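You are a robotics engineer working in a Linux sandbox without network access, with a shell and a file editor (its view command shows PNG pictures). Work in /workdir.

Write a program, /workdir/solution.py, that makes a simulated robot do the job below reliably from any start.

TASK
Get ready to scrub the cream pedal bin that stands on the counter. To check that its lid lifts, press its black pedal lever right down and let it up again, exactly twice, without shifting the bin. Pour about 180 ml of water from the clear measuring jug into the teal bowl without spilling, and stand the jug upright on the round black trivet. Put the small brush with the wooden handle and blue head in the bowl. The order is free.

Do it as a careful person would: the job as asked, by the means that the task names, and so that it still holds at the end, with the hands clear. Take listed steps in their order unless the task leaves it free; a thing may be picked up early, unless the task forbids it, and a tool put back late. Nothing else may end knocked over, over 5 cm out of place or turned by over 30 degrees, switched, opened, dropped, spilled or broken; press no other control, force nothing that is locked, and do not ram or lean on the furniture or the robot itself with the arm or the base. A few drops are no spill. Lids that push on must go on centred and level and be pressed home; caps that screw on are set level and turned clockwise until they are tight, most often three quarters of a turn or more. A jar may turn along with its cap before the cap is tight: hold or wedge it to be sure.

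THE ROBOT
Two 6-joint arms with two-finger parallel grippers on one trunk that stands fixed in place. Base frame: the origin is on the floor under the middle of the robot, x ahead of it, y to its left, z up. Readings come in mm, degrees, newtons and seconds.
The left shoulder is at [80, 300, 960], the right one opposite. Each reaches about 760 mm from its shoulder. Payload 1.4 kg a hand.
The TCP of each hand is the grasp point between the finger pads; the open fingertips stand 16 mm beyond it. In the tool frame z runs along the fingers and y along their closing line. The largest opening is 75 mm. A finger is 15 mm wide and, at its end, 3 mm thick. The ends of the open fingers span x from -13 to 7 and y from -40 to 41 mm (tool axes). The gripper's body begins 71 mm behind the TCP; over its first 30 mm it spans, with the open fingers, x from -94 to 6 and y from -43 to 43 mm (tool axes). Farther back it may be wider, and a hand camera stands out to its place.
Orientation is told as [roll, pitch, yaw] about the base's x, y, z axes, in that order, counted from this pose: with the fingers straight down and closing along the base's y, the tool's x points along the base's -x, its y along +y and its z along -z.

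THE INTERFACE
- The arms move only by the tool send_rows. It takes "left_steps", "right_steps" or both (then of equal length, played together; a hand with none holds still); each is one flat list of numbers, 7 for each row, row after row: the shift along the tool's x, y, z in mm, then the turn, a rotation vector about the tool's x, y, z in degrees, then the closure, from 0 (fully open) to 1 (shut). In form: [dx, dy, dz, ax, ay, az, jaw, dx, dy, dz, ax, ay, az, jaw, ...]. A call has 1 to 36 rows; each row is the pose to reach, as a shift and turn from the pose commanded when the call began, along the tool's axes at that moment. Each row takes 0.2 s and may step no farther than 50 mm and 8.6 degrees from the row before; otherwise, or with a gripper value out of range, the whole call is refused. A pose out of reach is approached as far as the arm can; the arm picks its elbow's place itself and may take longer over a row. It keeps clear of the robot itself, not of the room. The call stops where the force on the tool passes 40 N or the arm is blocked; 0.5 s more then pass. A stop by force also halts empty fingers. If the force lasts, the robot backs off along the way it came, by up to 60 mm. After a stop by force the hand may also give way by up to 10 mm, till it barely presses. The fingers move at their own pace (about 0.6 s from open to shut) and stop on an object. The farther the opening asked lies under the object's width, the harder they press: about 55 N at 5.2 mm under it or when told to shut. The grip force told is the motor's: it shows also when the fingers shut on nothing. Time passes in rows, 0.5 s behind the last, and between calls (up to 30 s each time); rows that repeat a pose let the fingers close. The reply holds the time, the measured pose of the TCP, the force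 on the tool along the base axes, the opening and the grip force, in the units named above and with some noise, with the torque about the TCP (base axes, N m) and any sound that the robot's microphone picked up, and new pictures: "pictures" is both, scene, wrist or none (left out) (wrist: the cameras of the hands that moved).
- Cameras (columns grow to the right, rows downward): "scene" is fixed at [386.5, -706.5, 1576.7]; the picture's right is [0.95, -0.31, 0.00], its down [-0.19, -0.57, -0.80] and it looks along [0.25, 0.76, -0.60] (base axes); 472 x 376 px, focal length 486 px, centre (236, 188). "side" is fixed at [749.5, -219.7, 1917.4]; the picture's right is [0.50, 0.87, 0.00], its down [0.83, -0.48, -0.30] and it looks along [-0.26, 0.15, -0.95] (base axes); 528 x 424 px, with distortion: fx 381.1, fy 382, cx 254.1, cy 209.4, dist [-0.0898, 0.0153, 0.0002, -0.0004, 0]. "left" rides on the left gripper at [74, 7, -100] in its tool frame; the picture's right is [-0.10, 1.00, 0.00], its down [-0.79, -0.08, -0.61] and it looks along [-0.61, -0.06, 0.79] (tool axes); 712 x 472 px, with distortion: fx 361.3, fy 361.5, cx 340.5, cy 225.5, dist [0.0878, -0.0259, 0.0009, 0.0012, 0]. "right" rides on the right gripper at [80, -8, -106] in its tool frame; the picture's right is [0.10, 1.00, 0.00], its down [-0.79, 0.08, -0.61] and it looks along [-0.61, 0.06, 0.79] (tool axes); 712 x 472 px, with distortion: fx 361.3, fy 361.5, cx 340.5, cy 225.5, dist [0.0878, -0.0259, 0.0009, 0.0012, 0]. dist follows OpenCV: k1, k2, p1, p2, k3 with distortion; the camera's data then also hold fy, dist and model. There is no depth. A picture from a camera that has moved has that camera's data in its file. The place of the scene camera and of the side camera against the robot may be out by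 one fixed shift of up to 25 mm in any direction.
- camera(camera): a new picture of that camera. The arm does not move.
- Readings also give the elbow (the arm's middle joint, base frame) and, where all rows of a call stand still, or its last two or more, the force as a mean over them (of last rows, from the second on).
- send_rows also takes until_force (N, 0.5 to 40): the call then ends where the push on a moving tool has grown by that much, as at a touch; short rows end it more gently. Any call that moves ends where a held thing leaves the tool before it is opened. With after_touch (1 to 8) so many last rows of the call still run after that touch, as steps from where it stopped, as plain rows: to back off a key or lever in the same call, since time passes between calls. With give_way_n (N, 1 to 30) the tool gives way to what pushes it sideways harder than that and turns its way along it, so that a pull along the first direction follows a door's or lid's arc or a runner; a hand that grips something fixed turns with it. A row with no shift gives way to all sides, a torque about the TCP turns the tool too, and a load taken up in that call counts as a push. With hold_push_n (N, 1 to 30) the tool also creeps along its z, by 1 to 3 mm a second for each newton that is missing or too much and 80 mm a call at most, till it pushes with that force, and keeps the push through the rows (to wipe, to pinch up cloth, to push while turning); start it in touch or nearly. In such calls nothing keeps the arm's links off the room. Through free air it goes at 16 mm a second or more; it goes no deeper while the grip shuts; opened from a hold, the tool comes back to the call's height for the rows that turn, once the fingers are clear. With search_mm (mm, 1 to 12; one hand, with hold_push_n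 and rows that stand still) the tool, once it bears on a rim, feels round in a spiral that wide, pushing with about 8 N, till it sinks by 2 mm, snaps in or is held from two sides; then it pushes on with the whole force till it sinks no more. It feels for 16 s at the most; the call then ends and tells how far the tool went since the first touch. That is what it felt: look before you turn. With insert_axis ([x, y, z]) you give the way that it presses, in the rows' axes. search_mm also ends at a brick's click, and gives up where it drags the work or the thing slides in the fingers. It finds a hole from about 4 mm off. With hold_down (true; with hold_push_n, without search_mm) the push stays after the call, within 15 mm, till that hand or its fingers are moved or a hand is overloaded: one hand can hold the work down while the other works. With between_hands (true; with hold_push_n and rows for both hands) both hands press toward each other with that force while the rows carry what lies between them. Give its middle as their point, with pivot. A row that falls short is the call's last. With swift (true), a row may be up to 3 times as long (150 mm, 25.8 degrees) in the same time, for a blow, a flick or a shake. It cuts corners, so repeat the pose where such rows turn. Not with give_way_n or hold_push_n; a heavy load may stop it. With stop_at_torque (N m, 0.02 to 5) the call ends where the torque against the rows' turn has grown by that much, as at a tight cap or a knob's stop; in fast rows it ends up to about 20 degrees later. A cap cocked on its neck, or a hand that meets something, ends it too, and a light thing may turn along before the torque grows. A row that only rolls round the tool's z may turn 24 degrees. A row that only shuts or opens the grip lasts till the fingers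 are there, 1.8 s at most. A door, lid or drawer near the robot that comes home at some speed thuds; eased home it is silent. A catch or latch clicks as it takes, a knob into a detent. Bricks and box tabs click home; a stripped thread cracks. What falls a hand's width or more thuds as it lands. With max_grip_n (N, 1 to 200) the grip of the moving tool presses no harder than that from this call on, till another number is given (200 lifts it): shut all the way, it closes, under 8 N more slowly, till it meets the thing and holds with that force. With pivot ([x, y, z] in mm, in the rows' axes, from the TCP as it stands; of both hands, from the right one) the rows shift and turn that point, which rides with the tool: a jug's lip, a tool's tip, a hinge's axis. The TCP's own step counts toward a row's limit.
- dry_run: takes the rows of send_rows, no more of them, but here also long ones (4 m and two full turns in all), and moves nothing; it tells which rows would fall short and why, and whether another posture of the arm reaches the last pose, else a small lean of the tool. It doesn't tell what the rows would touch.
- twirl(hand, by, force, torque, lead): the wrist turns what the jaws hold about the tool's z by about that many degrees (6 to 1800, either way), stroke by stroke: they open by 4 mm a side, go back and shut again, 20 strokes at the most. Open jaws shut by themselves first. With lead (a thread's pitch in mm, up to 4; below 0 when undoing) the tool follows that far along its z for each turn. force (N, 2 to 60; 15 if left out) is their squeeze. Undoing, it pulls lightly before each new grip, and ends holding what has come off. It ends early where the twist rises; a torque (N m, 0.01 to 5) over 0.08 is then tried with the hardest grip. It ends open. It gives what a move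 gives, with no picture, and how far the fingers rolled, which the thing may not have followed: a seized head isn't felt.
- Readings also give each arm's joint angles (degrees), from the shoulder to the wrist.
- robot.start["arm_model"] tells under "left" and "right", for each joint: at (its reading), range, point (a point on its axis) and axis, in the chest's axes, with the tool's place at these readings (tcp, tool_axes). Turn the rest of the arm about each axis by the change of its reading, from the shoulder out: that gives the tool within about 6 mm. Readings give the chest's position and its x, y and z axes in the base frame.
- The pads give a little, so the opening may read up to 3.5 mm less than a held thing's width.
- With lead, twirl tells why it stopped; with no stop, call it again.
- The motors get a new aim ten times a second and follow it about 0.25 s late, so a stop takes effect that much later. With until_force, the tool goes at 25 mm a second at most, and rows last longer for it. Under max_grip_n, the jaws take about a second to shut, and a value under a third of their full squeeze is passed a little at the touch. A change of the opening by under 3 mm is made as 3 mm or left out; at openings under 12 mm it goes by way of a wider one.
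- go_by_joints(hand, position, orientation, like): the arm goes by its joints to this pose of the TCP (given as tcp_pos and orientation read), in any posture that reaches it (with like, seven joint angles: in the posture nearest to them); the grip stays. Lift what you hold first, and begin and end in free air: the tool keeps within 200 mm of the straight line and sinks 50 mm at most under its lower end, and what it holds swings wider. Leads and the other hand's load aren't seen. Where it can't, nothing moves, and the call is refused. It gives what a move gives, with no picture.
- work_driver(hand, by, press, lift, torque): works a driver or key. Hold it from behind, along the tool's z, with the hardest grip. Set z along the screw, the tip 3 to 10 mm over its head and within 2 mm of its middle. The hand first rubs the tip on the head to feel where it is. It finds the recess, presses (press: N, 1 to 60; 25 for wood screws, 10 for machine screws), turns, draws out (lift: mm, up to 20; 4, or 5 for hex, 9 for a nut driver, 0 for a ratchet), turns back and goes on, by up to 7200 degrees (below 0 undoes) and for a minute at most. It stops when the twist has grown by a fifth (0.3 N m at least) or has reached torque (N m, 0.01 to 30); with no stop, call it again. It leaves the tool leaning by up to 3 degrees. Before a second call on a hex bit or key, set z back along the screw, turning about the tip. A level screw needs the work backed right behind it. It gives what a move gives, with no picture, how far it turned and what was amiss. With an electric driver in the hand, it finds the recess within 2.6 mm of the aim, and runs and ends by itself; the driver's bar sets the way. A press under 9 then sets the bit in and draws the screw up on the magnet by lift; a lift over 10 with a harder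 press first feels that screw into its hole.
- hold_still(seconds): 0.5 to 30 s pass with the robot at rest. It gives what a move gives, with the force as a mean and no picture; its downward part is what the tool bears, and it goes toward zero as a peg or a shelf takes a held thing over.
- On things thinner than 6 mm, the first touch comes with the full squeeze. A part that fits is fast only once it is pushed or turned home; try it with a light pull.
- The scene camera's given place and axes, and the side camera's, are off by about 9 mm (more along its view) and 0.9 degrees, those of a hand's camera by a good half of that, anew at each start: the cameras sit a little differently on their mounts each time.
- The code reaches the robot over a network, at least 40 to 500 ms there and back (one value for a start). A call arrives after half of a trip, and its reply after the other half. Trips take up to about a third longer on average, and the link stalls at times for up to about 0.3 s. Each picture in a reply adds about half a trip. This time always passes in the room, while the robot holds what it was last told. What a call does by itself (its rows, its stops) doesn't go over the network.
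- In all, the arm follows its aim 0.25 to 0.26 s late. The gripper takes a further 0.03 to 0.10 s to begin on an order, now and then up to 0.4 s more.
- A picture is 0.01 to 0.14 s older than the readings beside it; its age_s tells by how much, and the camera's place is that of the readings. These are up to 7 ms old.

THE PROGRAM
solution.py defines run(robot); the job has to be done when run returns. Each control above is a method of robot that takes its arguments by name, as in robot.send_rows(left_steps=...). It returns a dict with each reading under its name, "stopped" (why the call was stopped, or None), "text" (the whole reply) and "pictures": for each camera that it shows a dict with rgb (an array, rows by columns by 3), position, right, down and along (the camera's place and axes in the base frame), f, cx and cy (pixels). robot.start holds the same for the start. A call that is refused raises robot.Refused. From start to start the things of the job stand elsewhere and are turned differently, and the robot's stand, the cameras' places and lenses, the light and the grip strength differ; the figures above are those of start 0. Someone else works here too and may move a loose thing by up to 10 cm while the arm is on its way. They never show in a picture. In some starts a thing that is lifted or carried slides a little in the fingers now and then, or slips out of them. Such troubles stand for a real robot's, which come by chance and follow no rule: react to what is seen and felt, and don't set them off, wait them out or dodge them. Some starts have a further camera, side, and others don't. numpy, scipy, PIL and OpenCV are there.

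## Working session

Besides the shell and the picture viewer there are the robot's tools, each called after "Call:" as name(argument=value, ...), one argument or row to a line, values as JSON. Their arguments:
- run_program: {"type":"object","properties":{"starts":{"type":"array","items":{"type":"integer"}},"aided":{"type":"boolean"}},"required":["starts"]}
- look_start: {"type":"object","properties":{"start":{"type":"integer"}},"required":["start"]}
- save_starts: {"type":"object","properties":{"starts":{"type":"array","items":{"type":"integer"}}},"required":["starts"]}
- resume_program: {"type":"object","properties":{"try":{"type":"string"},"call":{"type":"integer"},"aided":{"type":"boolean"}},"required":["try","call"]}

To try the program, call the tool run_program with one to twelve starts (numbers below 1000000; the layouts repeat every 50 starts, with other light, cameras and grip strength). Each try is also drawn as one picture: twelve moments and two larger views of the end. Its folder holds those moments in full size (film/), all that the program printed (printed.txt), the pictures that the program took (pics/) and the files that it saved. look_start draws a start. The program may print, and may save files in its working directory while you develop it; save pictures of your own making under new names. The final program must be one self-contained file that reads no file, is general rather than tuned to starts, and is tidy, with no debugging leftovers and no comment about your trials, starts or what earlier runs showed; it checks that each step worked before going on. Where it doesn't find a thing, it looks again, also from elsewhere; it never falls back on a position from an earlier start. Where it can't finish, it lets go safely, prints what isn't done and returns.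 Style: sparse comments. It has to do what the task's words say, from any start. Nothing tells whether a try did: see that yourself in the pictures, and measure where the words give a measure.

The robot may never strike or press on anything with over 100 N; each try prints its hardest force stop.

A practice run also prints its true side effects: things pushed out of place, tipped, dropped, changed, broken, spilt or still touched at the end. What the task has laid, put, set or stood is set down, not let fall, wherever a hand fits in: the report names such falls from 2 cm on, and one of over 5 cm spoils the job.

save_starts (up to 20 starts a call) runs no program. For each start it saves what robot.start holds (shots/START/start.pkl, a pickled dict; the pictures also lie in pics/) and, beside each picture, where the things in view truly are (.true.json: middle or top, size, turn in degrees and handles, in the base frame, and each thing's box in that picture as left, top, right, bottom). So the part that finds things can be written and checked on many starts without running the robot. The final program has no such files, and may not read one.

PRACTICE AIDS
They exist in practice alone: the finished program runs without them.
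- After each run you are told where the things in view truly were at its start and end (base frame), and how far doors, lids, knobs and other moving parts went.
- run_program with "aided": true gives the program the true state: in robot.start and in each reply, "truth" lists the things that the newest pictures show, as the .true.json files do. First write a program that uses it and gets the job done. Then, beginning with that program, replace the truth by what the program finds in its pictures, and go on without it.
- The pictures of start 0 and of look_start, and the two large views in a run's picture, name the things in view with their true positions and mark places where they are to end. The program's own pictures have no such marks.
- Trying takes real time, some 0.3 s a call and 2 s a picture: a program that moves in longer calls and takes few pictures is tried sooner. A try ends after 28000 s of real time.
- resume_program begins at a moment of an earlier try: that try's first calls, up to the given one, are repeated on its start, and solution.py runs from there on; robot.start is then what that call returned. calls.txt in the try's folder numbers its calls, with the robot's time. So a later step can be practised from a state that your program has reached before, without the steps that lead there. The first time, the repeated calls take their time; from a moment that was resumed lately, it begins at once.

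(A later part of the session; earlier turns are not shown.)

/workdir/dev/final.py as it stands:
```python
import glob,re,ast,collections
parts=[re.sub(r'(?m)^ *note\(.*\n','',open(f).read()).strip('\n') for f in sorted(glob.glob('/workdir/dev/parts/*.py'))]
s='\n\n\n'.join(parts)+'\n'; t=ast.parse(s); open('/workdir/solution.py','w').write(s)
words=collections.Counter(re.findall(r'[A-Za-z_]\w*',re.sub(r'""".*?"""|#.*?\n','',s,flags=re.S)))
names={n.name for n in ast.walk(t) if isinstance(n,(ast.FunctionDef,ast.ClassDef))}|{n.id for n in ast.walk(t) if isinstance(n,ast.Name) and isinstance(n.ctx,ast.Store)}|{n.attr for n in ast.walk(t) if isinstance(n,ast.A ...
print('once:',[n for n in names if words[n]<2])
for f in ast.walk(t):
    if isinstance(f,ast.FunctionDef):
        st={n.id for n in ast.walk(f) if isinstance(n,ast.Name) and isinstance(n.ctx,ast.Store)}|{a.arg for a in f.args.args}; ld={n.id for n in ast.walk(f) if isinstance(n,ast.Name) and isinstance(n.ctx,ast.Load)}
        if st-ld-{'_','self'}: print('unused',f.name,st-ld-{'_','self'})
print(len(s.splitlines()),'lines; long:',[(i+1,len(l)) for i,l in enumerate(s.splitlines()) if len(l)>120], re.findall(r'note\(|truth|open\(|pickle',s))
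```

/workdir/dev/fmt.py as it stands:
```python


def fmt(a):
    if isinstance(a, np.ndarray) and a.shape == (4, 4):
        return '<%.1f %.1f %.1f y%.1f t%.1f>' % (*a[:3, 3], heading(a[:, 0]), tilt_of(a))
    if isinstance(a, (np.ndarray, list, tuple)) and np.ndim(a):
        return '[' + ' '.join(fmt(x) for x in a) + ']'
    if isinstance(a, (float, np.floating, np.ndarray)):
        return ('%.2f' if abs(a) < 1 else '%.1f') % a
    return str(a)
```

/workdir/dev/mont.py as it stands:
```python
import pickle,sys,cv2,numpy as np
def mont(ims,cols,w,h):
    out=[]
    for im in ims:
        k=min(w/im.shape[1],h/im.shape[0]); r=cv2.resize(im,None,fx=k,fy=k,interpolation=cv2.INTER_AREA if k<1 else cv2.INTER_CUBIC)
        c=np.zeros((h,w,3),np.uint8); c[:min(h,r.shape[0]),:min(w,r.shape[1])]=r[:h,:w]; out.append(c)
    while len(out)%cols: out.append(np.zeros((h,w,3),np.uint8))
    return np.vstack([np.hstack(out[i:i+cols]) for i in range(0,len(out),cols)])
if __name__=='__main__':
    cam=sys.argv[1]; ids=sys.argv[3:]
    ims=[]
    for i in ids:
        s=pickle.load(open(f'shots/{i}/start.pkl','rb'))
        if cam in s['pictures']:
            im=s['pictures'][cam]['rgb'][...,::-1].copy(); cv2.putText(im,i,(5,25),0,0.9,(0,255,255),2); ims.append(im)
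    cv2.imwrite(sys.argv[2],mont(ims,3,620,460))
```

```bash
cd /workdir && head -c 28000 dev/parts/5_job.py
```

```text
# ----------------------------------------------------------------- the job

PEDAL_TRAVEL = 26.0


class Job(Scene):
    def __init__(self, robot):
        super().__init__(robot)
        self.presses, self.poured = 0, 0.0

    def ease(self, arm, poses, skip=(), opening=None, floor=COUNTER):
        """How comfortably the hand passes through each row of poses; below zero it cannot."""
        q = arm.solve(poses)
        return np.minimum(2 * joint_room(q), self.room(arm.balls(q, opening), skip, floor)).min(-1)

    def holder(self, thing):
        return next((arm for arm in self.arms if arm.held is thing), None)

    def approach(self, arm, thing, stations):
        """Go through poses given in a thing's frame, checking at each that it is still there."""
        self.make_way(arm, arm.solve(thing.T @ stations))
        self.travel(arm, arm.solve(thing.T @ stations[0]))
        for station in stations:
            arm.move(thing.T @ station, mm=12)
            arm.settle()
            arm.way_out.insert(0, arm.goal)
            view = self.look(arm)
            seen = self.confirm(thing, view)
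            thing.views = thing.views[-1:] + [view] if thing.shift(seen, thing.T) < 6 else [view]
            thing.T = thing.refine(thing.views, seen)[0]
            note("approach", thing.name, thing.T)

    def take(self, arm, thing, stations, opening):
        """Grip a thing at the last of the stations."""
        arm.opening, grasp = OPEN, stations[-1]
        self.approach(arm, thing, stations[:-1])
        arm.grip(opening)
        arm.move(pose(6 * Z) @ thing.T @ grasp, mm=6)
        arm.settle()
        arm.move(thing.T @ grasp, mm=1.5)
        arm.grip(0)
        note("gripped", thing.name, arm.width, inv(thing.T) @ arm.T)
        if not thing.widths[0] < arm.width < thing.widths[1]:
            arm.grip(opening)
            raise Trouble(f"the fingers missed the {thing.name}")
        arm.hold = arm.first_hold = slide(inv(arm.T) @ thing.T @ grasp) @ inv(grasp) @ thing.seat(grasp)
        arm.held, arm.rest, thing.handled = thing, (arm.goal @ arm.hold)[2, 3], True
        arm.way_out, arm.release = [], (opening, inv(grasp) @ stations[-2::-1])

    def check_hold(self, arm):
        """See how the held thing lies in the fingers; tell whether it has slid."""
        hold = arm.held.in_hand(arm.adopt(arm.picture()), arm.T, arm.first_hold, arm.hold)
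        if hold is not None:
            note("SLID")
            arm.hold = hold
        return hold is not None

    def bring(self, arm, T):
        """Carry the held thing to the pose T."""
        arm.settle(4, 2)
        self.travel(arm, arm.solve(T @ inv(arm.hold)))
        if self.check_hold(arm):
            arm.move(T @ inv(arm.hold), mm=8)
        arm.settle()

    def put(self, arm, T):
        """Lower the held thing to the pose T and let go of it."""
        hand, (opening, way_out) = T @ inv(arm.hold), arm.release
        arm.rest, way_out = T[2, 3], pose((hand - arm.goal)[:3, 3]) @ arm.goal @ way_out
        self.make_way(arm, arm.solve(np.array([hand, *way_out])))
        arm.move(pose(15 * Z) @ hand, mm=5, degrees=2)
        arm.settle()
        arm.move(pose(-2 * Z) @ hand, mm=1.2)
        note("put", arm.held.name, T, arm.T @ arm.hold)
        arm.held.T, arm.held, arm.way_out = T, None, list(way_out)
        arm.grip(arm.width + 8)
        arm.grip(opening)
        arm.back_out()

    def try_pedal(self):
        self.find(self.bin)
        touch = tool(Bin.PEDAL, 0, 55) @ pose(-FINGERTIP)
        stations = pose([(-55, 0, 55), (-3, 0, 18)]) @ touch
        arm = max(self.arms, key=lambda arm: joint_room(arm.solve(self.bin.T @ touch)))
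        arm.opening = 0
        self.approach(arm, self.bin, stations)
        while self.presses < 2:
            self.press(arm, self.bin.T @ touch)
        arm.back_out()

    def press(self, arm, touch):
        """Bear the pedal right down, harder if need be, then ease it up."""
        now = np.zeros(2)

        def bear(*stages):
            """Go through stages of (depth, newtons, rows) in one call; tell the depth reached."""
            nonlocal now
            rows = []
            for *stage, count in stages:
                rows, now = rows + list(np.linspace(now, stage, count + 1)[1:]), stage
            depths, newtons = np.transpose(rows)
            arm.play(arm.solve(pose(vec(0, 0, -depths)) @ touch), newtons)
            note("bear", now, carry(arm.T, FINGERTIP) - carry(touch, FINGERTIP), pedal(arm))
            return (carry(touch, FINGERTIP) - carry(arm.T, FINGERTIP))[2]

        arm.move(pose(8 * Z) @ touch, mm=6)
        arm.settle()
        top = depth = bear((0, 0, 3), (1, 4, 4))
        if abs(top) > 9:
            raise Trouble("the pedal is not where it was seen")
        bottom = top + PEDAL_TRAVEL
        self.presses += 1
        for newtons in (21, 25, 29):
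            depth = bear((depth + 3, 13, 5), (bottom + 6, newtons, 15), (bottom + 6, newtons, 4), (bottom, 4, 8))
            if depth > bottom - 1:
                break
        bear((bottom - 2, 0, 3), (top, 0, 24), (top - 12, 0, 4))
        if depth < bottom - 6:
            self.presses -= 1
            raise Trouble("the pedal did not go down")

    def pouring(self, spot, tilts):
        """The poses of the jug as it tips toward a spot, which is a pose taken from the bowl's place."""
        back = np.interp(tilts, (0, 45, 60, 90), (95, 25, 14, 10))
        height = np.interp(tilts, (0, 30, 45, 60, 70, 80, 95), (185, 155, 129, 106, 94, 87, 85))
        lip = pose(vec(-back, 0, height), vec(0, tilts, 0))
        return pose(self.bowl.place) @ spot[..., None, :, :] @ lip @ pose(-Jug.LIP)

    def pouring_spot(self, arm, hold):
        """The best spot to pour toward and its ease; it lies short of the middle of a far bowl."""
        yaw, short = grid(np.arange(-180, 180, 10), (0, 12, 22, 30)).T
        spots = pose(short[:, None] * unit((arm.base - self.bowl.place) * vec(1, 1, 0)), vec(0, 0, yaw))
        poses = self.pouring(spots, np.arange(0, 91, 15))
        jug_room = self.room(carry_balls(poses, Jug.skin), [self.jug, self.bowl, self.trivet, self.brush], 0)
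        ease = np.minimum(self.ease(arm, poses @ inv(hold), [self.jug, self.bowl], 10, 0), jug_room.min(-1))
        best = (np.minimum(ease, 10 + 0.2 * ease) - 0.4 * short).argmax()
        return spots[best], ease[best]

    def take_jug(self):
        jug = self.jug
        self.find(jug)
        if jug.ml is None:
            jug.ml = jug.water({*self.known, *jug.views})
        if jug.ml is None:
            raise Trouble("the water in the jug is not to be seen")
        options = []
        for arm in self.arms:
            for side in (1, -1):
                stations = tool(vec(-96, -side * vec(119, 64, 9), (121, 86, 81)), 90 * side, 68)
                ease = self.ease(arm, jug.T @ stations, [jug], 40) + 10
                if self.bowl.T is not None:
                    ease = min(ease, self.pouring_spot(arm, inv(stations[-1]))[1])
                options.append((ease, arm, stations))
        note("take_jug", [o[0] for o in options])
        ease, arm, stations = max(options, key=lambda option: option[0])
        if ease < 0:
            raise Trouble("the jug's handle is out of reach")
        self.take(arm, jug, stations, 40)
        toward_robot = unit((arm.base - jug.place) * vec(1, 1, 0))
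        arm.move(*pose([*grid(0, 0, np.linspace(1, 10, 9)), 40 * Z + 15 * toward_robot]) @ arm.goal, mm=5)
        self.check_hold(arm)
        return arm

    def pour(self):
        """Tip the jug to the tilt at which it keeps just the rest, while the free hand watches the bowl."""
        jug, bowl = self.jug, self.bowl
        if self.poured > POUR_ML - 10:
            return
        self.find(bowl)
        arm = self.holder(jug) or self.take_jug()
        spot, ease = self.pouring_spot(arm, arm.hold)
        note("pour", spot, ease)
        if ease < 0:
            raise Trouble("the bowl is out of reach")

        def hands(start, end, step):
            return self.pouring(spot, np.linspace(start, end, int(abs(end - start) / step) + 2)) @ inv(arm.hold)

        def tilt_keeping(ml):
            return np.interp(ml, KEPT[::-1], TILTS[::-1])

        def watch_bowl():
            sweep, T = arm.solve(hands(0, 90, 17)), bowl.T
            with suppress(NoVantage):
                T = self.confirm(bowl, self.look_at(bowl, T, keep_off=arm.balls(sweep).reshape(-1, 4)))
            self.make_way(arm, sweep)
            return T

        bowl.T = watch_bowl()
        self.bring(arm, self.pouring(spot, [0])[0])
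        watch_bowl()
        ready = tilt_keeping(jug.ml) - 10
        arm.way_out = list(hands(ready, 0, 4))
        arm.move(*hands(0, ready, 3), mm=12)
        if self.check_hold(arm):
            arm.move(*hands(ready, ready, 1), mm=4)
        arm.settle(3, 1)
        watch_bowl()
        tilt, lag = ready, 0.0
        for short in (25, 0, 0, 0):
            missing = POUR_ML - self.poured
            if missing > short + 6:
                start, tilt = tilt, tilt_keeping(jug.ml - missing + short) + lag
                arm.way_out = list(hands(tilt, 0, 2))
                arm.move(*hands(start, tilt, 0.4))
                arm.wait(3.5)
                lag = tilt - tilt_of(arm.T @ arm.hold)
                portion = max(0, jug.ml - np.interp(tilt - lag, TILTS, KEPT))
                self.poured, jug.ml = self.poured + portion, jug.ml - portion
                note("tilt", "jug", arm.T @ arm.hold, arm.goal @ arm.hold, self.poured, jug.ml)
        arm.wait(3.5)
        arm.back_out()
        if self.poured < POUR_ML - 10:
            raise Trouble(f"only {self.poured:.0f} ml came out")

    def check_water(self):
        """Read the bowl's level, and pour again if it is clearly short."""
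        for _ in range(3):
            self.find(self.bowl)
            level = self.bowl.water(self.bowl.views)
            if level is None:
                raise Trouble("no water shows in the bowl")
            if level > POUR_ML - 20:
                break
            self.poured = level
            self.pour()
            self.stand_jug()
        if abs(level - POUR_ML) > 30:
            raise Trouble(f"the bowl holds about {level:.0f} ml")
        print(f"The bowl holds about {level:.0f} ml.")

    def stand_jug(self):
        jug, trivet = self.jug, self.trivet
        arm = self.holder(jug) or self.take_jug()
        if trivet.T is None:
            self.find(trivet)

        # The trivet may overhang the counter's edge, so the weight goes just beyond its middle.
        x, y, yaw = grid(9, (-7, 0, 7), np.arange(-180, 180, 10)).T
        goals = standing(x, y, yaw, Trivet.TOP)
        poses = pose([trivet.place * vec(1, 1, 0) + lift * Z for lift in (0, 35)]) @ goals[:, None]
        hands = np.concatenate([poses @ inv(arm.hold), poses[:, :1] @ inv(arm.hold) @ arm.release[1]], 1)
        merit = np.minimum(self.ease(arm, hands, [trivet, self.brush], floor=0), 30) - 0.4 * abs(y)
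        merit -= 0.03 * abs(wrap(yaw - heading((arm.T @ arm.hold)[:, 0])))
        if self.brush.T is not None:
            fist = balls(carry(self.brush.T, grid((-200, -135), 0, (50, 100, 150))), 50)
            merit += 0.5 * np.minimum(gaps(carry_balls(poses[:, 0], Jug.skin), fist).min(1), 40)
        goal = goals[merit.argmax()]
        note("stand", goal, merit.max())
        self.bring(arm, poses[merit.argmax(), 1])
        expected = trivet.place
        self.find(trivet)
        if norm(trivet.place - expected) > 18:
            raise Trouble("the trivet is no longer where it was")
        self.check_hold(arm)
        self.put(arm, pose(trivet.place * vec(1, 1, 0)) @ goal)
        jug.floor = Trivet.TOP
        self.find(jug)
        note("left in jug", jug.water(jug.views), jug.ml)
        if norm((jug.place - trivet.place)[:2]) > 32 or tilt_of(jug.T) > 4:
            raise Trouble("the jug does not stand upright on the trivet's middle")

    def brush_ease(self, arm, poses, skip=()):
        """Like ease, but the fingers may touch the counter, and the camera may dip in front of it."""
        body = carry_balls(poses, HAND_BALLS)
        from_counter = np.maximum(body[..., 2] - COUNTER, self.edge - body[..., 0]) - body[..., 3]
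        body_room = np.minimum(from_counter.min(-1), self.room(body, [self.brush], 0)).min(-1)
        return np.minimum(self.ease(arm, poses, [self.brush, *skip], 45, 0), body_room)

    def laying(self, yaw):
        """The brush level over the bowl, then with its tip low on the far side and its handle on the rim."""
        over_bowl = standing(*self.bowl.place[:2], np.asarray(yaw)[..., None])
        return over_bowl @ pose(vec((50, 47, 47), 0, (96, 39, 24)), vec(0, (0, 19.3, 19.3), 0)) @ pose(-Brush.TIP)

    def laying_yaw(self, arm, hold):
        """The best heading for the brush in the bowl, and its ease."""
        yaws = np.arange(-180, 180, 10)
        ease = self.brush_ease(arm, self.laying(yaws) @ inv(hold), [self.bowl])
        return yaws[ease.argmax()], ease.max()

    def take_brush(self):
        brush, options = self.brush, []
        for arm in self.arms:
            for along, yaw, lean in grid((-162, -150, -135, -115, -90, -65), (0, 180), np.arange(0, 61, 5)):
                grasp = tool((along, 0, -2), yaw, lean) @ pose(-FINGERTIP)
                stations = pose(grid(0, 0, (35, 15, 0))) @ grasp @ pose(grid(0, 0, (-45, -15, 0)))
                ease = min(self.brush_ease(arm, brush.T @ stations), self.laying_yaw(arm, inv(grasp))[1])
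                options.append((min(ease, 22) - 0.15 * lean - 0.006 * (along + 128) ** 2, ease, arm, stations))
        _, ease, arm, stations = max(options, key=lambda option: option[0])
        note("take_brush", arm.hand, ease, carry(stations[-1], FINGERTIP)[0], 180 - tilt_of(stations[-1]), stations[-1][0, 2] > 0)
        if ease < -4:
            raise Trouble("the brush is out of reach")
        self.take(arm, brush, stations, 45)

        # The head may lie under the bowl's rim, so it swings out as it rises.
        x, y, swing = grid((-30, -15, 0, 15, 30), (-30, -15, 0, 15, 30), (-14, -7, 0, 7, 14)).T[..., None]
        share, pivot = vec(0.3, 0.7, 1, 1), arm.goal[:3, 3]
        lifts = pose(vec(x * share, y * share, (10, 25, 50, 85)), vec(0, 0, swing * share))
        hands = pose(pivot) @ lifts @ pose(-pivot) @ arm.goal
        from_bowl = self.bowl.gaps(carry_balls(hands @ arm.hold, Brush.skin)).min((1, 2))
        merit = np.minimum(np.minimum(self.brush_ease(arm, hands, [self.bowl]), from_bowl), 14)
        arm.move(*hands[(merit - 0.03 * norm(np.c_[x, y, swing], axis=1)).argmax()], mm=6, degrees=2)
        note("lift", merit.max())
        self.check_hold(arm)
        return arm

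    def brush_in_bowl(self):
        self.find(self.brush)
        low_end = min(carry(self.brush.T, Brush.marks), key=lambda mark: mark[2])
        note("in bowl", "brush", self.brush.T, low_end - self.bowl.place)
        return tilt_of(self.brush.T) > 8 and norm(low_end - self.bowl.place - 20 * Z) < 65

    def lay_brush(self):
        brush, bowl = self.brush, self.bowl
        self.find(bowl)
        if not self.holder(brush) and self.brush_in_bowl():
            return
        arm = self.holder(brush) or self.take_brush()
        yaw, ease = self.laying_yaw(arm, arm.hold)
        note("lay", yaw, ease)
        if ease < -4:
            raise Trouble("the bowl is out of reach")
        self.bring(arm, self.laying(yaw)[0])
        bowl.T = self.confirm(bowl, self.look(arm))
        self.put(arm, self.laying(yaw)[-1])
        if not self.brush_in_bowl():
            raise Trouble("the brush has not stayed in the bowl")

    def recover(self):
        """After a trouble: forget what has slipped away, and get the hands into free air."""
        for arm in self.arms:
            with suppress(Trouble):
                arm.stay(3)
            if arm.held and arm.width < arm.held.widths[0]:
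                thing, (opening, way_out) = arm.held, arm.release
                T = arm.T @ arm.hold
                thing.T, thing.floor, thing.lost = standing(*T[:2, 3], heading(T[:, 0])), COUNTER, True
                arm.held, arm.opening, arm.aim, arm.way_out = None, opening, arm.q, list(arm.T @ way_out)
            with suppress(Trouble):
                arm.back_out()

    def finish(self):
        for arm in self.arms:
            if arm.held:
                self.bring(arm, pose(30 * Z) @ arm.held.T)
                self.put(arm, arm.held.T)
        for arm in self.arms:
            self.park(arm)

    def attempt(self, step, name):
        for _ in range(6):
            try:
                note("STEP", name)
                step()
                return True
            except (Trouble, self.robot.Refused) as trouble:
                reason = trouble
                note("TROUBLE", trouble)
                self.recover()
        print(f"Not done: {name} ({reason})")
        return False


def run(robot):
    job = Job(robot)
    if job.attempt(job.survey, "any of the job"):
        job.attempt(job.try_pedal, "pressing the pedal twice")
        job.attempt(job.pour, "pouring 180 ml into the bowl")
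        job.attempt(job.stand_jug, "standing the jug on the trivet")
        job.attempt(job.check_water, "getting the bowl's level to 180 ml")
        job.attempt(job.lay_brush, "putting the brush in the bowl")
    job.attempt(job.finish, "clearing the hands")
```

```bash
cd /workdir && tail -c +28001 dev/parts/5_job.py
```

```text
(no output)
```

```bash
cd /workdir && python dev/final.py; wc -l solution.py; cat dev/build.sh; cat dev/s.py; ls runs | tail -12; cat dev/e14.py
```

```text
once: []
unused details {'eye'}
unused tints {'detailed', 'eye'}
unused seat {'grasp'}
unused in_sight {'points', 'eye'}
unused tints {'detailed'}
unused tints {'detailed', 'eye'}
unused body {'eye'}
unused tints {'eye'}
unused details {'eye'}
unused tints {'detailed'}
1630 lines; long: [] []
1630 solution.py
cd /workdir/dev; cat parts/*.py $1 fmt.py spy.py > ../solution.py; python -c "import sys; sys.path.insert(0,'..'); sys.dont_write_bytecode=True; import solution"
import re,sys,glob,os
for d in sorted(sum((glob.glob('/workdir/runs/'+a+'*') for a in sys.argv[1:]),[])):
    N=open(d+'/notes.txt').read(); S={}
    for m in re.finditer(r'^\S+ (survey|find|confirm|hold) (\w+) <.*?> (\S+)',N,re.M): S.setdefault(m[1][0]+m[2],[]).append(float(m[3]))
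    w=re.findall(r'\d water (\w)\w+ (\S+) \S+ (\S+)',N)
    print('==',os.path.basename(d),' '.join(f'{a}{float(b):.0f}({c[1:]})' for a,b,c in w),'tilts',*[f'{a}/{b}' for a,b in re.findall(r'tilt jug <.*? t(\S+)>.*?(?:TRUE<.* t(\d+)>)? *$',N,re.M)],'bear',*[f'{float(z):.0f}' for z in re.findall(r'bear .*?\] \[\S+ \S+ (\S+)\]',N)],'inbowl',*re.findall(r'in bowl brush <.*?> (\S+)',N),'low:',*[f'{k}{min(v)}' for k,v in S.items() if min(v)<.29],*re.findall(r'cpu.*',N))
    L=N.splitlines()
    for i,l in enumerate(L):
        if re.search('TROUBLE|STOPPED|REFUSED|SOUND',l): print('    ',l[:140])
        if 'SLID' in l: print('     SLID',re.sub(r'<.*?> ','',L[i-1],count=1)[:130])
    print(open(d+'/printed.txt').read()[-600:],end='')
038_start129
038_start153
038_start205
038_start224
039_start101
039_start103
039_start106
039_start107
039_start109
039_start110
039_start111
039_start112
# ---- experiment: open the fingers briefly mid-carry, to exercise the recovery
LEFT={'pouring':1,'standing':2,'putting':3}
def travel(self,arm,goal):
    self.make_way(arm, goal)
    way = self.route(arm, goal)
    if way is None and self.park(self.other(arm)): way = self.route(arm, goal)
    if way is None: raise Trouble(f"the {arm.hand} arm finds no clear way")
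    if arm.held and LEFT.get(TAG[0],0)>0 and len(way)>3:
        n=LEFT[TAG[0]]; LEFT[TAG[0]]-=1; r=np.random.default_rng(int(abs(self.arms[0].offset[5])*1e4)+len(LOG)).random()
        f=r if arm.held is self.jug else {3:.1,2:.3,1:.45}[n]+.3*r; k=max(1,min(int(f*len(way)),len(way)-2))
        arm.play(way[:k]); note('INJECT TROUBLE',arm.held.name,f)
        arm.opening=arm.width+9; arm.send(arm.sent,arm.sent); arm.opening=0; arm.send(*[arm.sent]*4); note('AFTER TROUBLE',arm.held.name,arm.width); arm.stay(); way=way[k:]
    arm.play(way)
Scene.travel=travel
Job.try_pedal=lambda self: None
```

```bash
cd /workdir && for d in runs/03[248]_* runs/031_*; do echo -n "$d: "; grep -A1 -E "^ *[0-9.]* *lay " $d/printed.txt | grep route | cut -c1-100 | tr '\n' ';'; echo; done; cat dev/mock.py
```

```text
runs/032_start105: 
runs/032_start108: 
runs/032_start118: 
runs/032_start124: 
runs/032_start70: 
runs/032_start71: 
runs/032_start72: 
runs/032_start73: 
runs/034_start155: 
runs/034_start158: 
runs/034_start67: 
runs/034_start74: 
runs/034_start75: 
runs/034_start76: 
runs/034_start78: 
runs/034_start79: 
runs/038_start113: 
runs/038_start117: 
runs/038_start126: 
runs/038_start127: 
runs/038_start129: 
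runs/038_start153: 
runs/038_start205: 
runs/038_start224: 
runs/031_start61: 
runs/031_start62: 
runs/031_start63: 
runs/031_start64: 
runs/031_start65: 
runs/031_start66: 
runs/031_start68: 
runs/031_start69: 
exec(open("/workdir/dev/lib.py").read())
import traceback
W={}; TRACE=[]
class MockRobot:
    class Refused(Exception): pass
    def __init__(s,n): s.start=pickle.load(open(f'/workdir/shots/{n}/start.pkl','rb'))
    def send_rows(s,**k):
        (n,rows),=k.items(); r=np.array(rows).reshape(-1,7); assert len(r)<=36 and 0<=r[0,6]<=1
        P=np.r_[np.eye(4)[None],pose(r[:,:3],r[:,3:6])]; D=inv(P[:-1])@P[1:]; assert norm(D[:,:3,3],axis=1).max()<50 and norm(turn_of(D),axis=1).max()<8.6
        W['rows']+=len(r); return dict(stopped=None,mock=1,text='')
    def go_by_joints(s,**k): return dict(stopped=None,mock=1,text='')
    hold_still=go_by_joints
_read=Arm.read
def read(self,reply):
    if 'mock' not in reply: return _read(self,reply)
    m=self.aim-self.offset; self.reading=forward(BASES[self.hand],m-droop(m)); self.width=self.opening
    if self.opening==0 and W.get('taking'): self.width=W['taking'].widths[0]+4
Arm.read=read
_take=Job.take
def take(self,arm,thing,*a): W['taking']=thing; _take(self,arm,thing,*a)
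Job.take=take
_put=Job.put
def put(self,arm,T): W[arm.held.name]=T; _put(self,arm,T)
Job.put=put
def look(self,arm,anchored=True):
    v=View.__new__(View); v.T=arm.T@arm.mount; return v
Scene.look=look
Thing.search=lambda s,*a,**k:(W[s.name],.4)
Thing.refine=lambda s,v,T,*a,**k:((T if a else W[s.name]),.4)
Thing.evidence=lambda s,v,T,*a,**k:-norm((T-W[s.name])[...,:3,3],axis=-1)[...,None]*np.ones(2)
Job.check_hold=lambda s,*a:False
Jug.water=lambda s,*a:250.
def bw(s,*a): return W['levels'].pop(0) if W['levels'] else 180.
Bowl.water=bw
def survey(self):
    for arm in self.arms:
        p,yaw,lean,roll=SURVEY[0]; arm.move(pose((-10,0,max(0,COUNTER+55-arm.T[2,3])))@arm.T,tool(p*vec(1,arm.side,1),yaw,lean,roll))
        v=View(self.robot.start['pictures'][arm.hand]); v.joints,v.width=arm.joints,75; arm.adopt(v); arm.blank=v
    for t in self.things: t.T=W[t.name]
    self.edge=W["bin"][0,3]-255-25
Scene.survey=survey
def note(*a): TRACE.append(' '.join(map(fmt,a)))
def pedal(a): return ''
def world(n,seed):
    t=start_truth(n); W.clear(); W.update(rows=0,levels=[130.] if seed>9 else [],jug=standing(*t['jug']),bowl=standing(*t['bowl']),trivet=standing(*t['trivet']),bin=standing(*t['bin']),brush=standing(*t['brush'])@pose(74*X))
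    if not seed: return ''
    if seed>=100:
        W['levels']=[]; d=pose(vec(seed//1000*10,seed%1000-500,0)-vec(*t['bowl'],0))
        for k in('jug','bowl','trivet','brush','bin'): W[k]=d@W[k]
        return ''
    r=np.random.default_rng(seed*100+n); C=dict(jug=Jug,bowl=Bowl,trivet=Trivet,brush=Brush,bin=Bin); name=['jug','bowl','trivet','brush'][seed%4]
    sol=lambda k,T:np.array([(*carry(T,(x,y,0))[:2],rad) for x,y,rad,h in C[k].solids])
    oth=np.concatenate([sol(k,W[k]) for k in C if k!=name])
    for i in range(999):
        a=r.uniform(0,360); d=r.uniform(40,100)*vec(cos(a),sin(a),0); T=pose(d)@W[name]; s=sol(name,T)
        if (cdist(s[:,:2],oth[:,:2])-s[:,2:]-oth[:,2]).min()>0 and (s[:,0]-s[:,2]).min()>t['bowl'][0]-(200 if name=='brush' else 180) and (s[:,0]+s[:,2]).max()<t['bowl'][0]+185: W[name]=T; return f'{name}{d[:2].round()}'
    return 'none'
if __name__=='__main__':
  for seed in eval(sys.argv[2]):
    for n in eval(sys.argv[1]):
        try: w=world(n,seed)
        except KeyError: continue
        TRACE.clear(); t=time.time(); out=[]; _print=print; print=lambda *a:out.append(a[0])
        try: run(MockRobot(n))
        except Exception: out.append(traceback.format_exc()[-600:])
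        print=_print
        tr=[l for l in TRACE if l.startswith('TROUBLE')]; shown=min([float(l.split()[3]) for l in TRACE if l.startswith('look_at')]); rt=max(int(l.split()[2]) for l in TRACE if l.startswith('route'))
        if out or tr or len(sys.argv)>3: print(n,seed,w,sorted({l[:42] for l in TRACE if l.startswith(('take_','lay '))}),{l.split()[-1] for l in TRACE if l.startswith(('pour ','stand '))},'%.0fs'%(time.time()-t),W['rows'],'shown',shown,'route',rt,sorted(set(tr)),[o for o in out if 'Not done' not in o])
        if sys.argv[-1]=='v': print('\n'.join(TRACE))
```

```bash
cd /workdir && for d in runs/03[248]_* runs/031_*; do echo -n "$(basename $d): "; grep -E "^ *[0-9.]* *(take_brush|lay) " -A1 $d/notes.txt | grep -E "take_brush| lay |route" | grep -A1 -E " lay " | cut -d' ' -f2- | cut -c1-60 | tr '\n' ';'; echo; done; cat dev/mock2.py; cat dev/mock3.py
```

```text
032_start105: 
032_start108: 
032_start118: 
032_start124: 
032_start70: 
032_start71: 
032_start72: 
032_start73: 
034_start155: 
034_start158: 
034_start67: 
034_start74: 
034_start75: 
034_start76: 
034_start78: 
034_start79: 
038_start113: 
038_start117: 
038_start126: 
038_start127: 
038_start129: 
038_start153: 
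038_start205: 
038_start224: 
031_start61: 
031_start62: 
031_start63: 
031_start64: 
031_start65: 
031_start66: 
031_start68: 
031_start69: 
import sys
A=sys.argv; sys.argv=['x']; __name__='m'
exec(open('/workdir/dev/mock.py').read())
C=dict(jug=Jug,bowl=Bowl,trivet=Trivet,brush=Brush,bin=Bin)
sol=lambda k,T:np.array([(*carry(T,(x,y,0))[:2],rad) for x,y,rad,h in C[k].solids])
for seed in eval(A[1]):
    r=np.random.default_rng(seed); n=int(r.integers(30)); world(n,0); name=A[2]; b=W['bowl'][:3,3]
    oth=np.concatenate([sol(k,W[k])*(vec(1,1,.6) if k=='bowl' and name=='brush' else 1) for k in C if k!=name])
    for i in range(9999):
        if name=='brush':
            yaw=r.choice([0,90,180,-90])+r.uniform(-10,10); c=b[:2]+vec(-80,-78)+r.uniform(-100,100,2); T=standing(*c,yaw)@pose(74*X)
        else:
            yaw=r.choice(eval(A[3]))+r.uniform(-10,10); c=b[:2]+vec(100,-195)+r.uniform((-30,-130),(25,20)); T=standing(*c,yaw)@pose(16.5*X)
        s=sol(name,T)
        if (cdist(s[:,:2],oth[:,:2])-s[:,2:]-oth[:,2]).min()>8 and (s[:,0]-s[:,2]).min()>b[0]-(200 if name=='brush' else 180) and (s[:,0]+s[:,2]).max()<b[0]+185: W[name]=T; break
    TRACE.clear(); out=[]; _print=print; print=lambda *a:out.append(a[0])
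    try: run(MockRobot(n))
    except Exception: out.append(traceback.format_exc()[-600:])
    print=_print
    tr={l for l in TRACE if l.startswith('TROUBLE')}
    print(seed,n,b[:2].astype(int),(c-b[:2]).astype(int),int(yaw),*sorted({l[5:48] for l in TRACE if l.startswith('take_'+name)}),*tr,*out,flush=True)
import sys
A=sys.argv; sys.argv=['x']; __name__='m'
exec(open('/workdir/dev/mock.py').read())
C=dict(jug=Jug,bowl=Bowl,trivet=Trivet,brush=Brush,bin=Bin)
sol=lambda k,T:np.array([(*carry(T,(x,y,0))[:2],rad) for x,y,rad,h in C[k].solids])
bad=0
for seed in eval(A[1]):
    r=np.random.default_rng(seed); n=int(r.integers(30)); world(n,0); name=A[2]; b=W['bowl'][:3,3]
    oth=np.concatenate([sol(k,W[k])*(vec(1,1,.7) if {k,name}=={'bowl','brush'} else 1) for k in C if k!=name])
    for i in range(9999):
        a=r.uniform(0,360); d=r.uniform(40,100)*vec(cos(a),sin(a),0); T=pose(d)@W[name]; s=sol(name,T)
        if (cdist(s[:,:2],oth[:,:2])-s[:,2:]-oth[:,2]).min()>0 and (s[:,0]-s[:,2]).min()>b[0]-(200 if name=='brush' else 180) and (s[:,0]+s[:,2]).max()<b[0]+185: W[name]=T; break
    TRACE.clear(); out=[]; _print=print; print=lambda *a:out.append(a[0])
    try: run(MockRobot(n))
    except Exception: out.append(traceback.format_exc()[-600:])
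    print=_print
    tr={l for l in TRACE if l.startswith('TROUBLE')}; bad+=bool(out)
    if out or tr or len(A)>3: print(seed,n,b[:2].astype(int),d[:2].astype(int),*sorted({l[5:48] for l in TRACE if l.startswith('take_'+name)}),*(out[:1] or tr),flush=True)
print('bad',bad)
```

```bash
cd /workdir && grep -A28 "take_brush" runs/038_start117/notes.txt | cut -c1-170; for d in runs/03[248]_* runs/031_*; do echo -n "$(basename $d): "; grep -A1 -E " lay " $d/notes.txt | cut -d' ' -f2- | cut -c1-60 | tr '\n' ';'; echo; done
```

```text
207/37 take_brush left 25.2 -150.0 50.0 True 
207/37 route right 2 [36.8 137.6] 3 
208/37 route left 0 [49.2 58.0] 2 
214/38 relocate left [0.20 -0.03 0.21 0.33 0.11 0.23] 157 16 0.29 [0.23 2.9 -0.90] 
214/38 confirm brush <617.0 -47.4 914.1 y-0.3 t0.0> 0.39 0.95 [0.22 0.36 0.53 0.46] TRUE<624 -48 916 y0 t0>
214/38 approach brush <616.9 -47.2 914.2 y-0.3 t0.0> TRUE<624 -48 916 y0 t0>
217/39 relocate left [-0.18 -0.21 0.05 0.45 0.09 -0.00] 158 8 0.28 [-2.1 0.53 1.0] 
217/39 confirm brush <620.9 -47.1 913.5 y-0.1 t0.0> 0.35 4.1 [0.19 0.35 0.46 0.41] TRUE<624 -48 916 y0 t0>
217/39 approach brush <618.7 -47.4 913.6 y-0.3 t0.0> TRUE<624 -48 916 y0 t0>
221/39 gripped brush 16.4 <-157.4 1.2 16.2 y179.7 t129.5> TRUE<625 -49 916 y-1 t0>
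222/39 lift 14.0 
223/40 hold brush <616.9 -88.8 985.4 y-15.0 t0.7> 0.29 0.29 [7.3 -0.62 -0.89] [-0.42 -0.43 -0.83] TRUE<616 -87 985 y-15 t1>
223/40 lay -30 21.9 
224/40 route left 1 [22.4 28.8] 3 
226/41 hold brush <646.1 12.2 1009.1 y-30.8 t0.7> 0.27 0.27 [7.6 -0.54 -0.95] [-0.59 -0.43 -1.1] TRUE<646 18 1011 y-30 t1>
228/42 relocate left [-0.17 -0.23 0.05 -0.31 0.11 -0.06] 119 20 0.45 [0.06 -1.2 1.4] 
228/42 confirm bowl <625.6 27.7 915.1 y-0.0 t0.0> 0.37 2.2 [0.36 0.49 0.31 0.34] TRUE<630 30 949 y-90 t0>
230/42 put brush <644.2 16.9 947.9 y-30.0 t19.3> <642.7 16.2 946.6 y-30.4 t19.3> TRUE<652 18 946 y-30 t20>
233/42 look_at brush left 0.59 
233/42 route left 0 [57.3 66.4] 2 
235/43 relocate left [0.30 0.19 -0.11 -0.32 -0.23 -0.17] 449 165 0.26 [2.0 0.41 -0.58] 
235/43 look_at brush right 0.49 
235/43 route right 0 [137.6 40.5] 2 
237/44 relocate right [-0.18 0.11 0.04 -0.26 -0.04 -0.14] 267 144 0.27 [1.7 -0.79 -0.79] 
237/44 in bowl brush <642.7 17.4 945.5 y-30.7 t20.0> 0.37 [0.26 0.34 0.45 0.43] [38.9 -23.3 21.2] TRUE<652 18 946 y-30 t20>
237/44 STEP clearing the hands 
237/44 route left 0 [41.4 139.0] 2 
238/44 route right 0 [40.5 137.6] 2 
239/44 cpu 94 time 415.2 
032_start105: 
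032_start108: lay -30 35.6 ;route left 2 [25.2 29.3] 3 ;
032_start118: lay -30 36.9 ;route left 3 [23.8 30.4] 3 ;
032_start124: lay -30 23.4 ;route left 0 [39.1 28.6] 2 ;
032_start70: lay -30 19.8 ;route left 1 [24.4 29.8] 3 ;
032_start71: lay -30 42.0 ;route left 1 [23.5 29.5] 3 ;
032_start72: lay -30 35.0 ;route left 1 [21.9 29.3] 3 ;
032_start73: lay -30 35.4 ;route left 1 [22.0 29.1] 3 ;
034_start155: lay -30 35.8 ;route left 3 [21.1 28.2] 3 ;
034_start158: lay -30 39.0 ;route left 1 [23.7 28.8] 3 ;
034_start67: lay -30 25.2 ;route left 5 [22.7 29.2] 4 ;
034_start74: lay -30 42.2 ;route left 0 [3.0 29.7] 2 ;
034_start75: lay -30 22.7 ;route left 1 [22.1 28.6] 3 ;
034_start76: lay -20 20.1 ;route left 3 [24.3 29.0] 3 ;
034_start78: lay -30 38.6 ;route left 6 [21.1 27.9] 4 ;
034_start79: lay -30 49.6 ;route left 1 [22.0 28.5] 3 ;
038_start113: lay -30 34.2 ;route left 2 [21.2 27.2] 3 ;
038_start117: lay -30 21.9 ;route left 1 [22.4 28.8] 3 ;
038_start126: lay -20 20.9 ;route left 3 [22.6 29.2] 3 ;
038_start127: lay -40 25.3 ;route left 1 [20.4 29.1] 3 ;
038_start129: lay -30 49.4 ;route left 1 [23.9 28.7] 3 ;
038_start153: lay -30 49.5 ;route left 1 [27.8 27.8] 3 ;
038_start205: lay -30 25.5 ;route left 3 [28.2 29.1] 3 ;
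038_start224: lay -30 22.7 ;route left 1 [25.7 28.0] 3 ;
031_start61: lay -20 31.8 ;route left 2 [23.8 28.5] 3 ;
031_start62: lay -20 32.7 ;route left 2 [22.2 29.0] 3 ;
031_start63: lay -30 43.6 ;route left 8 [21.2 27.5] 3 ;
031_start64: lay 20 61.0 ;route right 7 [20.2 27.8] 3 ;
031_start65: lay -30 32.2 ;route left 1 [21.7 28.8] 3 ;
031_start66: lay -30 30.2 ;route left 3 [23.4 28.0] 3 ;
031_start68: lay -30 35.0 ;route left 1 [24.2 29.4] 3 ;
031_start69: lay -30 20.5 ;route left 0 [26.0 28.8] 2 ;
```

```bash
cd /workdir && cat dev/ed.py; cat dev/lib.py | head -50
```

```text
class F:
    def __init__(s,n):
        import glob; s.p=glob.glob(f'/workdir/dev/parts/{n}_*.py')[0]; s.s=open(s.p).read()
    def r(s,a,b):
        assert s.s.count(a)==1,(s.s.count(a),a); s.s=s.s.replace(a,b); open(s.p,'w').write(s.s); return s
    def span(s,a,b,new):
        assert s.s.count(a)==1,(s.s.count(a),a); i=s.s.index(a); j=s.s.index(b,i+1) if b else len(s.s); s.s=s.s[:i]+new+s.s[j:]; open(s.p,'w').write(s.s); return s
import glob,pickle,sys,time
for _f in sorted(glob.glob('/workdir/dev/parts/*.py')): exec(compile(open(_f).read(),_f,'exec'))
from mont import mont
exec(open('/workdir/dev/fmt.py').read())
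QUIET=[False]
def note(*a):
    if not QUIET[0]: print(*map(fmt,a))
np.set_printoptions(precision=1,suppress=True,linewidth=200)
def load(run,tags=None):
    out=[]
    for tag,r,c in pickle.load(open(f'/workdir/runs/{run}/log.pkl','rb')):
        if 'left_tcp_pos' in r: last=r
        for n,p in r['pictures'].items():
            if n in('left','right') and (tags is None or tag in tags) and tag!='start':
                v=View(p); v.hand=n; v.tag=tag; v.truth={x['name']:x for x in r.get('truth',[]) if 'centre' in x}; out.append(v)
                v.joints=inverse(BASES[n],read_pose(last,n)); v.mount=inv(read_pose(last,n))@v.T; v.width=last[n+'_width']
    return out
def hide_hand(v):
    for s in(1,-1): v.hide((FINGER+v.width/2*Y)*vec(1,s,1),v.mount)
    v.hide(PALM,v.mount)
def cal(n):
    V=load(f'004_start{n}',['move']); C=pickle.load(open(f'/workdir/dev/cal_004_start{n}.pkl','rb'))[1]; M=pickle.load(open('/workdir/dev/ties.pkl','rb'))[n][3]
    for v,c,m in zip(V,C,M): v.T=c; v.mount=m; hide_hand(v)
    return V
def start_truth(n):
    import json
    t={}
    for c in('scene','side'):
        for x in json.load(open(f'/workdir/shots/{n%50}/pics/000_{c}.true.json'))['things']:
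            t[x['name']]=dict(x,centre=x.get('centre',x.get('top')))
    j=t['measuring jug']; az=wrap(j['yaw']+180)
    return dict(jug=np.r_[np.array(j['centre'][:2])+16.5*vec(cos(az),sin(az)),az],bowl=np.array(t['teal bowl']['centre'][:2]),trivet=np.r_[t['trivet']['centre'][:2],t['trivet']['yaw']],brush=np.r_[t['pastry brush']['centre'][:2],t['pastry brush']['yaw']],bin=np.array(t['pedal']['centre'][:2])+[150,0])
def rect(v,P):
    uv=np.clip(v.project(P),-9,9999).astype(np.float32); return cv2.remap(v.rgb[...,::-1].copy(),uv[...,0],uv[...,1],cv2.INTER_CUBIC)
def dots(im,uv,col=(0,255,255),k=1):
    for u in np.clip(((uv.reshape(-1,2)+.5)*k-.5),-5000,5000): cv2.circle(im,(int(u[0]*16),int(u[1]*16)),12,col,-1,cv2.LINE_AA,4)
def crop(v,pts,w=620,h=410,draw=True,pad=12,gamma=0.75,extra=None):
    uv=v.project(pts.reshape(-1,3)); lo=np.clip(uv.min(0)-pad,0,[690,450]); hi=np.clip(uv.max(0)+pad,lo+20,[711,471]); k=min(w/(hi-lo)[0],h/(hi-lo)[1]); c=(lo+hi)/2
    A=np.array([[-k,0,w/2+k*c[0]],[0,-k,h/2+k*c[1]]]); im=cv2.warpAffine((255*(v.rgb[...,::-1]/255)**gamma).astype(np.uint8),A,(w,h),flags=cv2.INTER_CUBIC)
    if draw: dots(im,uv@A[:,:2].T+A[:,2])
    if extra is not None: dots(im,v.project(extra.reshape(-1,3))@A[:,:2].T+A[:,2],(0,0,255))
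    return im
def plane(v,o,a,b,ra,rb,k=4,tick=10,gamma=.75):
    A,B=np.meshgrid(np.arange(*ra,1/k),np.arange(rb[1],rb[0],-1/k)); im=rect(v,o+A[...,None]*a+B[...,None]*b); im=(255*(im/255)**gamma).astype(np.uint8)
    for x in range(ra[0],ra[1],tick):
        for y in range(rb[0],rb[1],tick): cv2.circle(im,(int((x-ra[0])*k),int((rb[1]-y)*k)),2 if x%50==0 and y%50==0 else 1,(0,0,255) if x==0 or y==0 else (0,255,255),-1)
    return im
def save(ims,cols=3,w=620,h=410,name='a'): cv2.imwrite(f'/workdir/view/{name}.png',mont(ims,cols,w,h))
def views(run):
    D,L=pickle.load(open(f'/workdir/runs/{run}/views.pkl','rb')); out=[]
```

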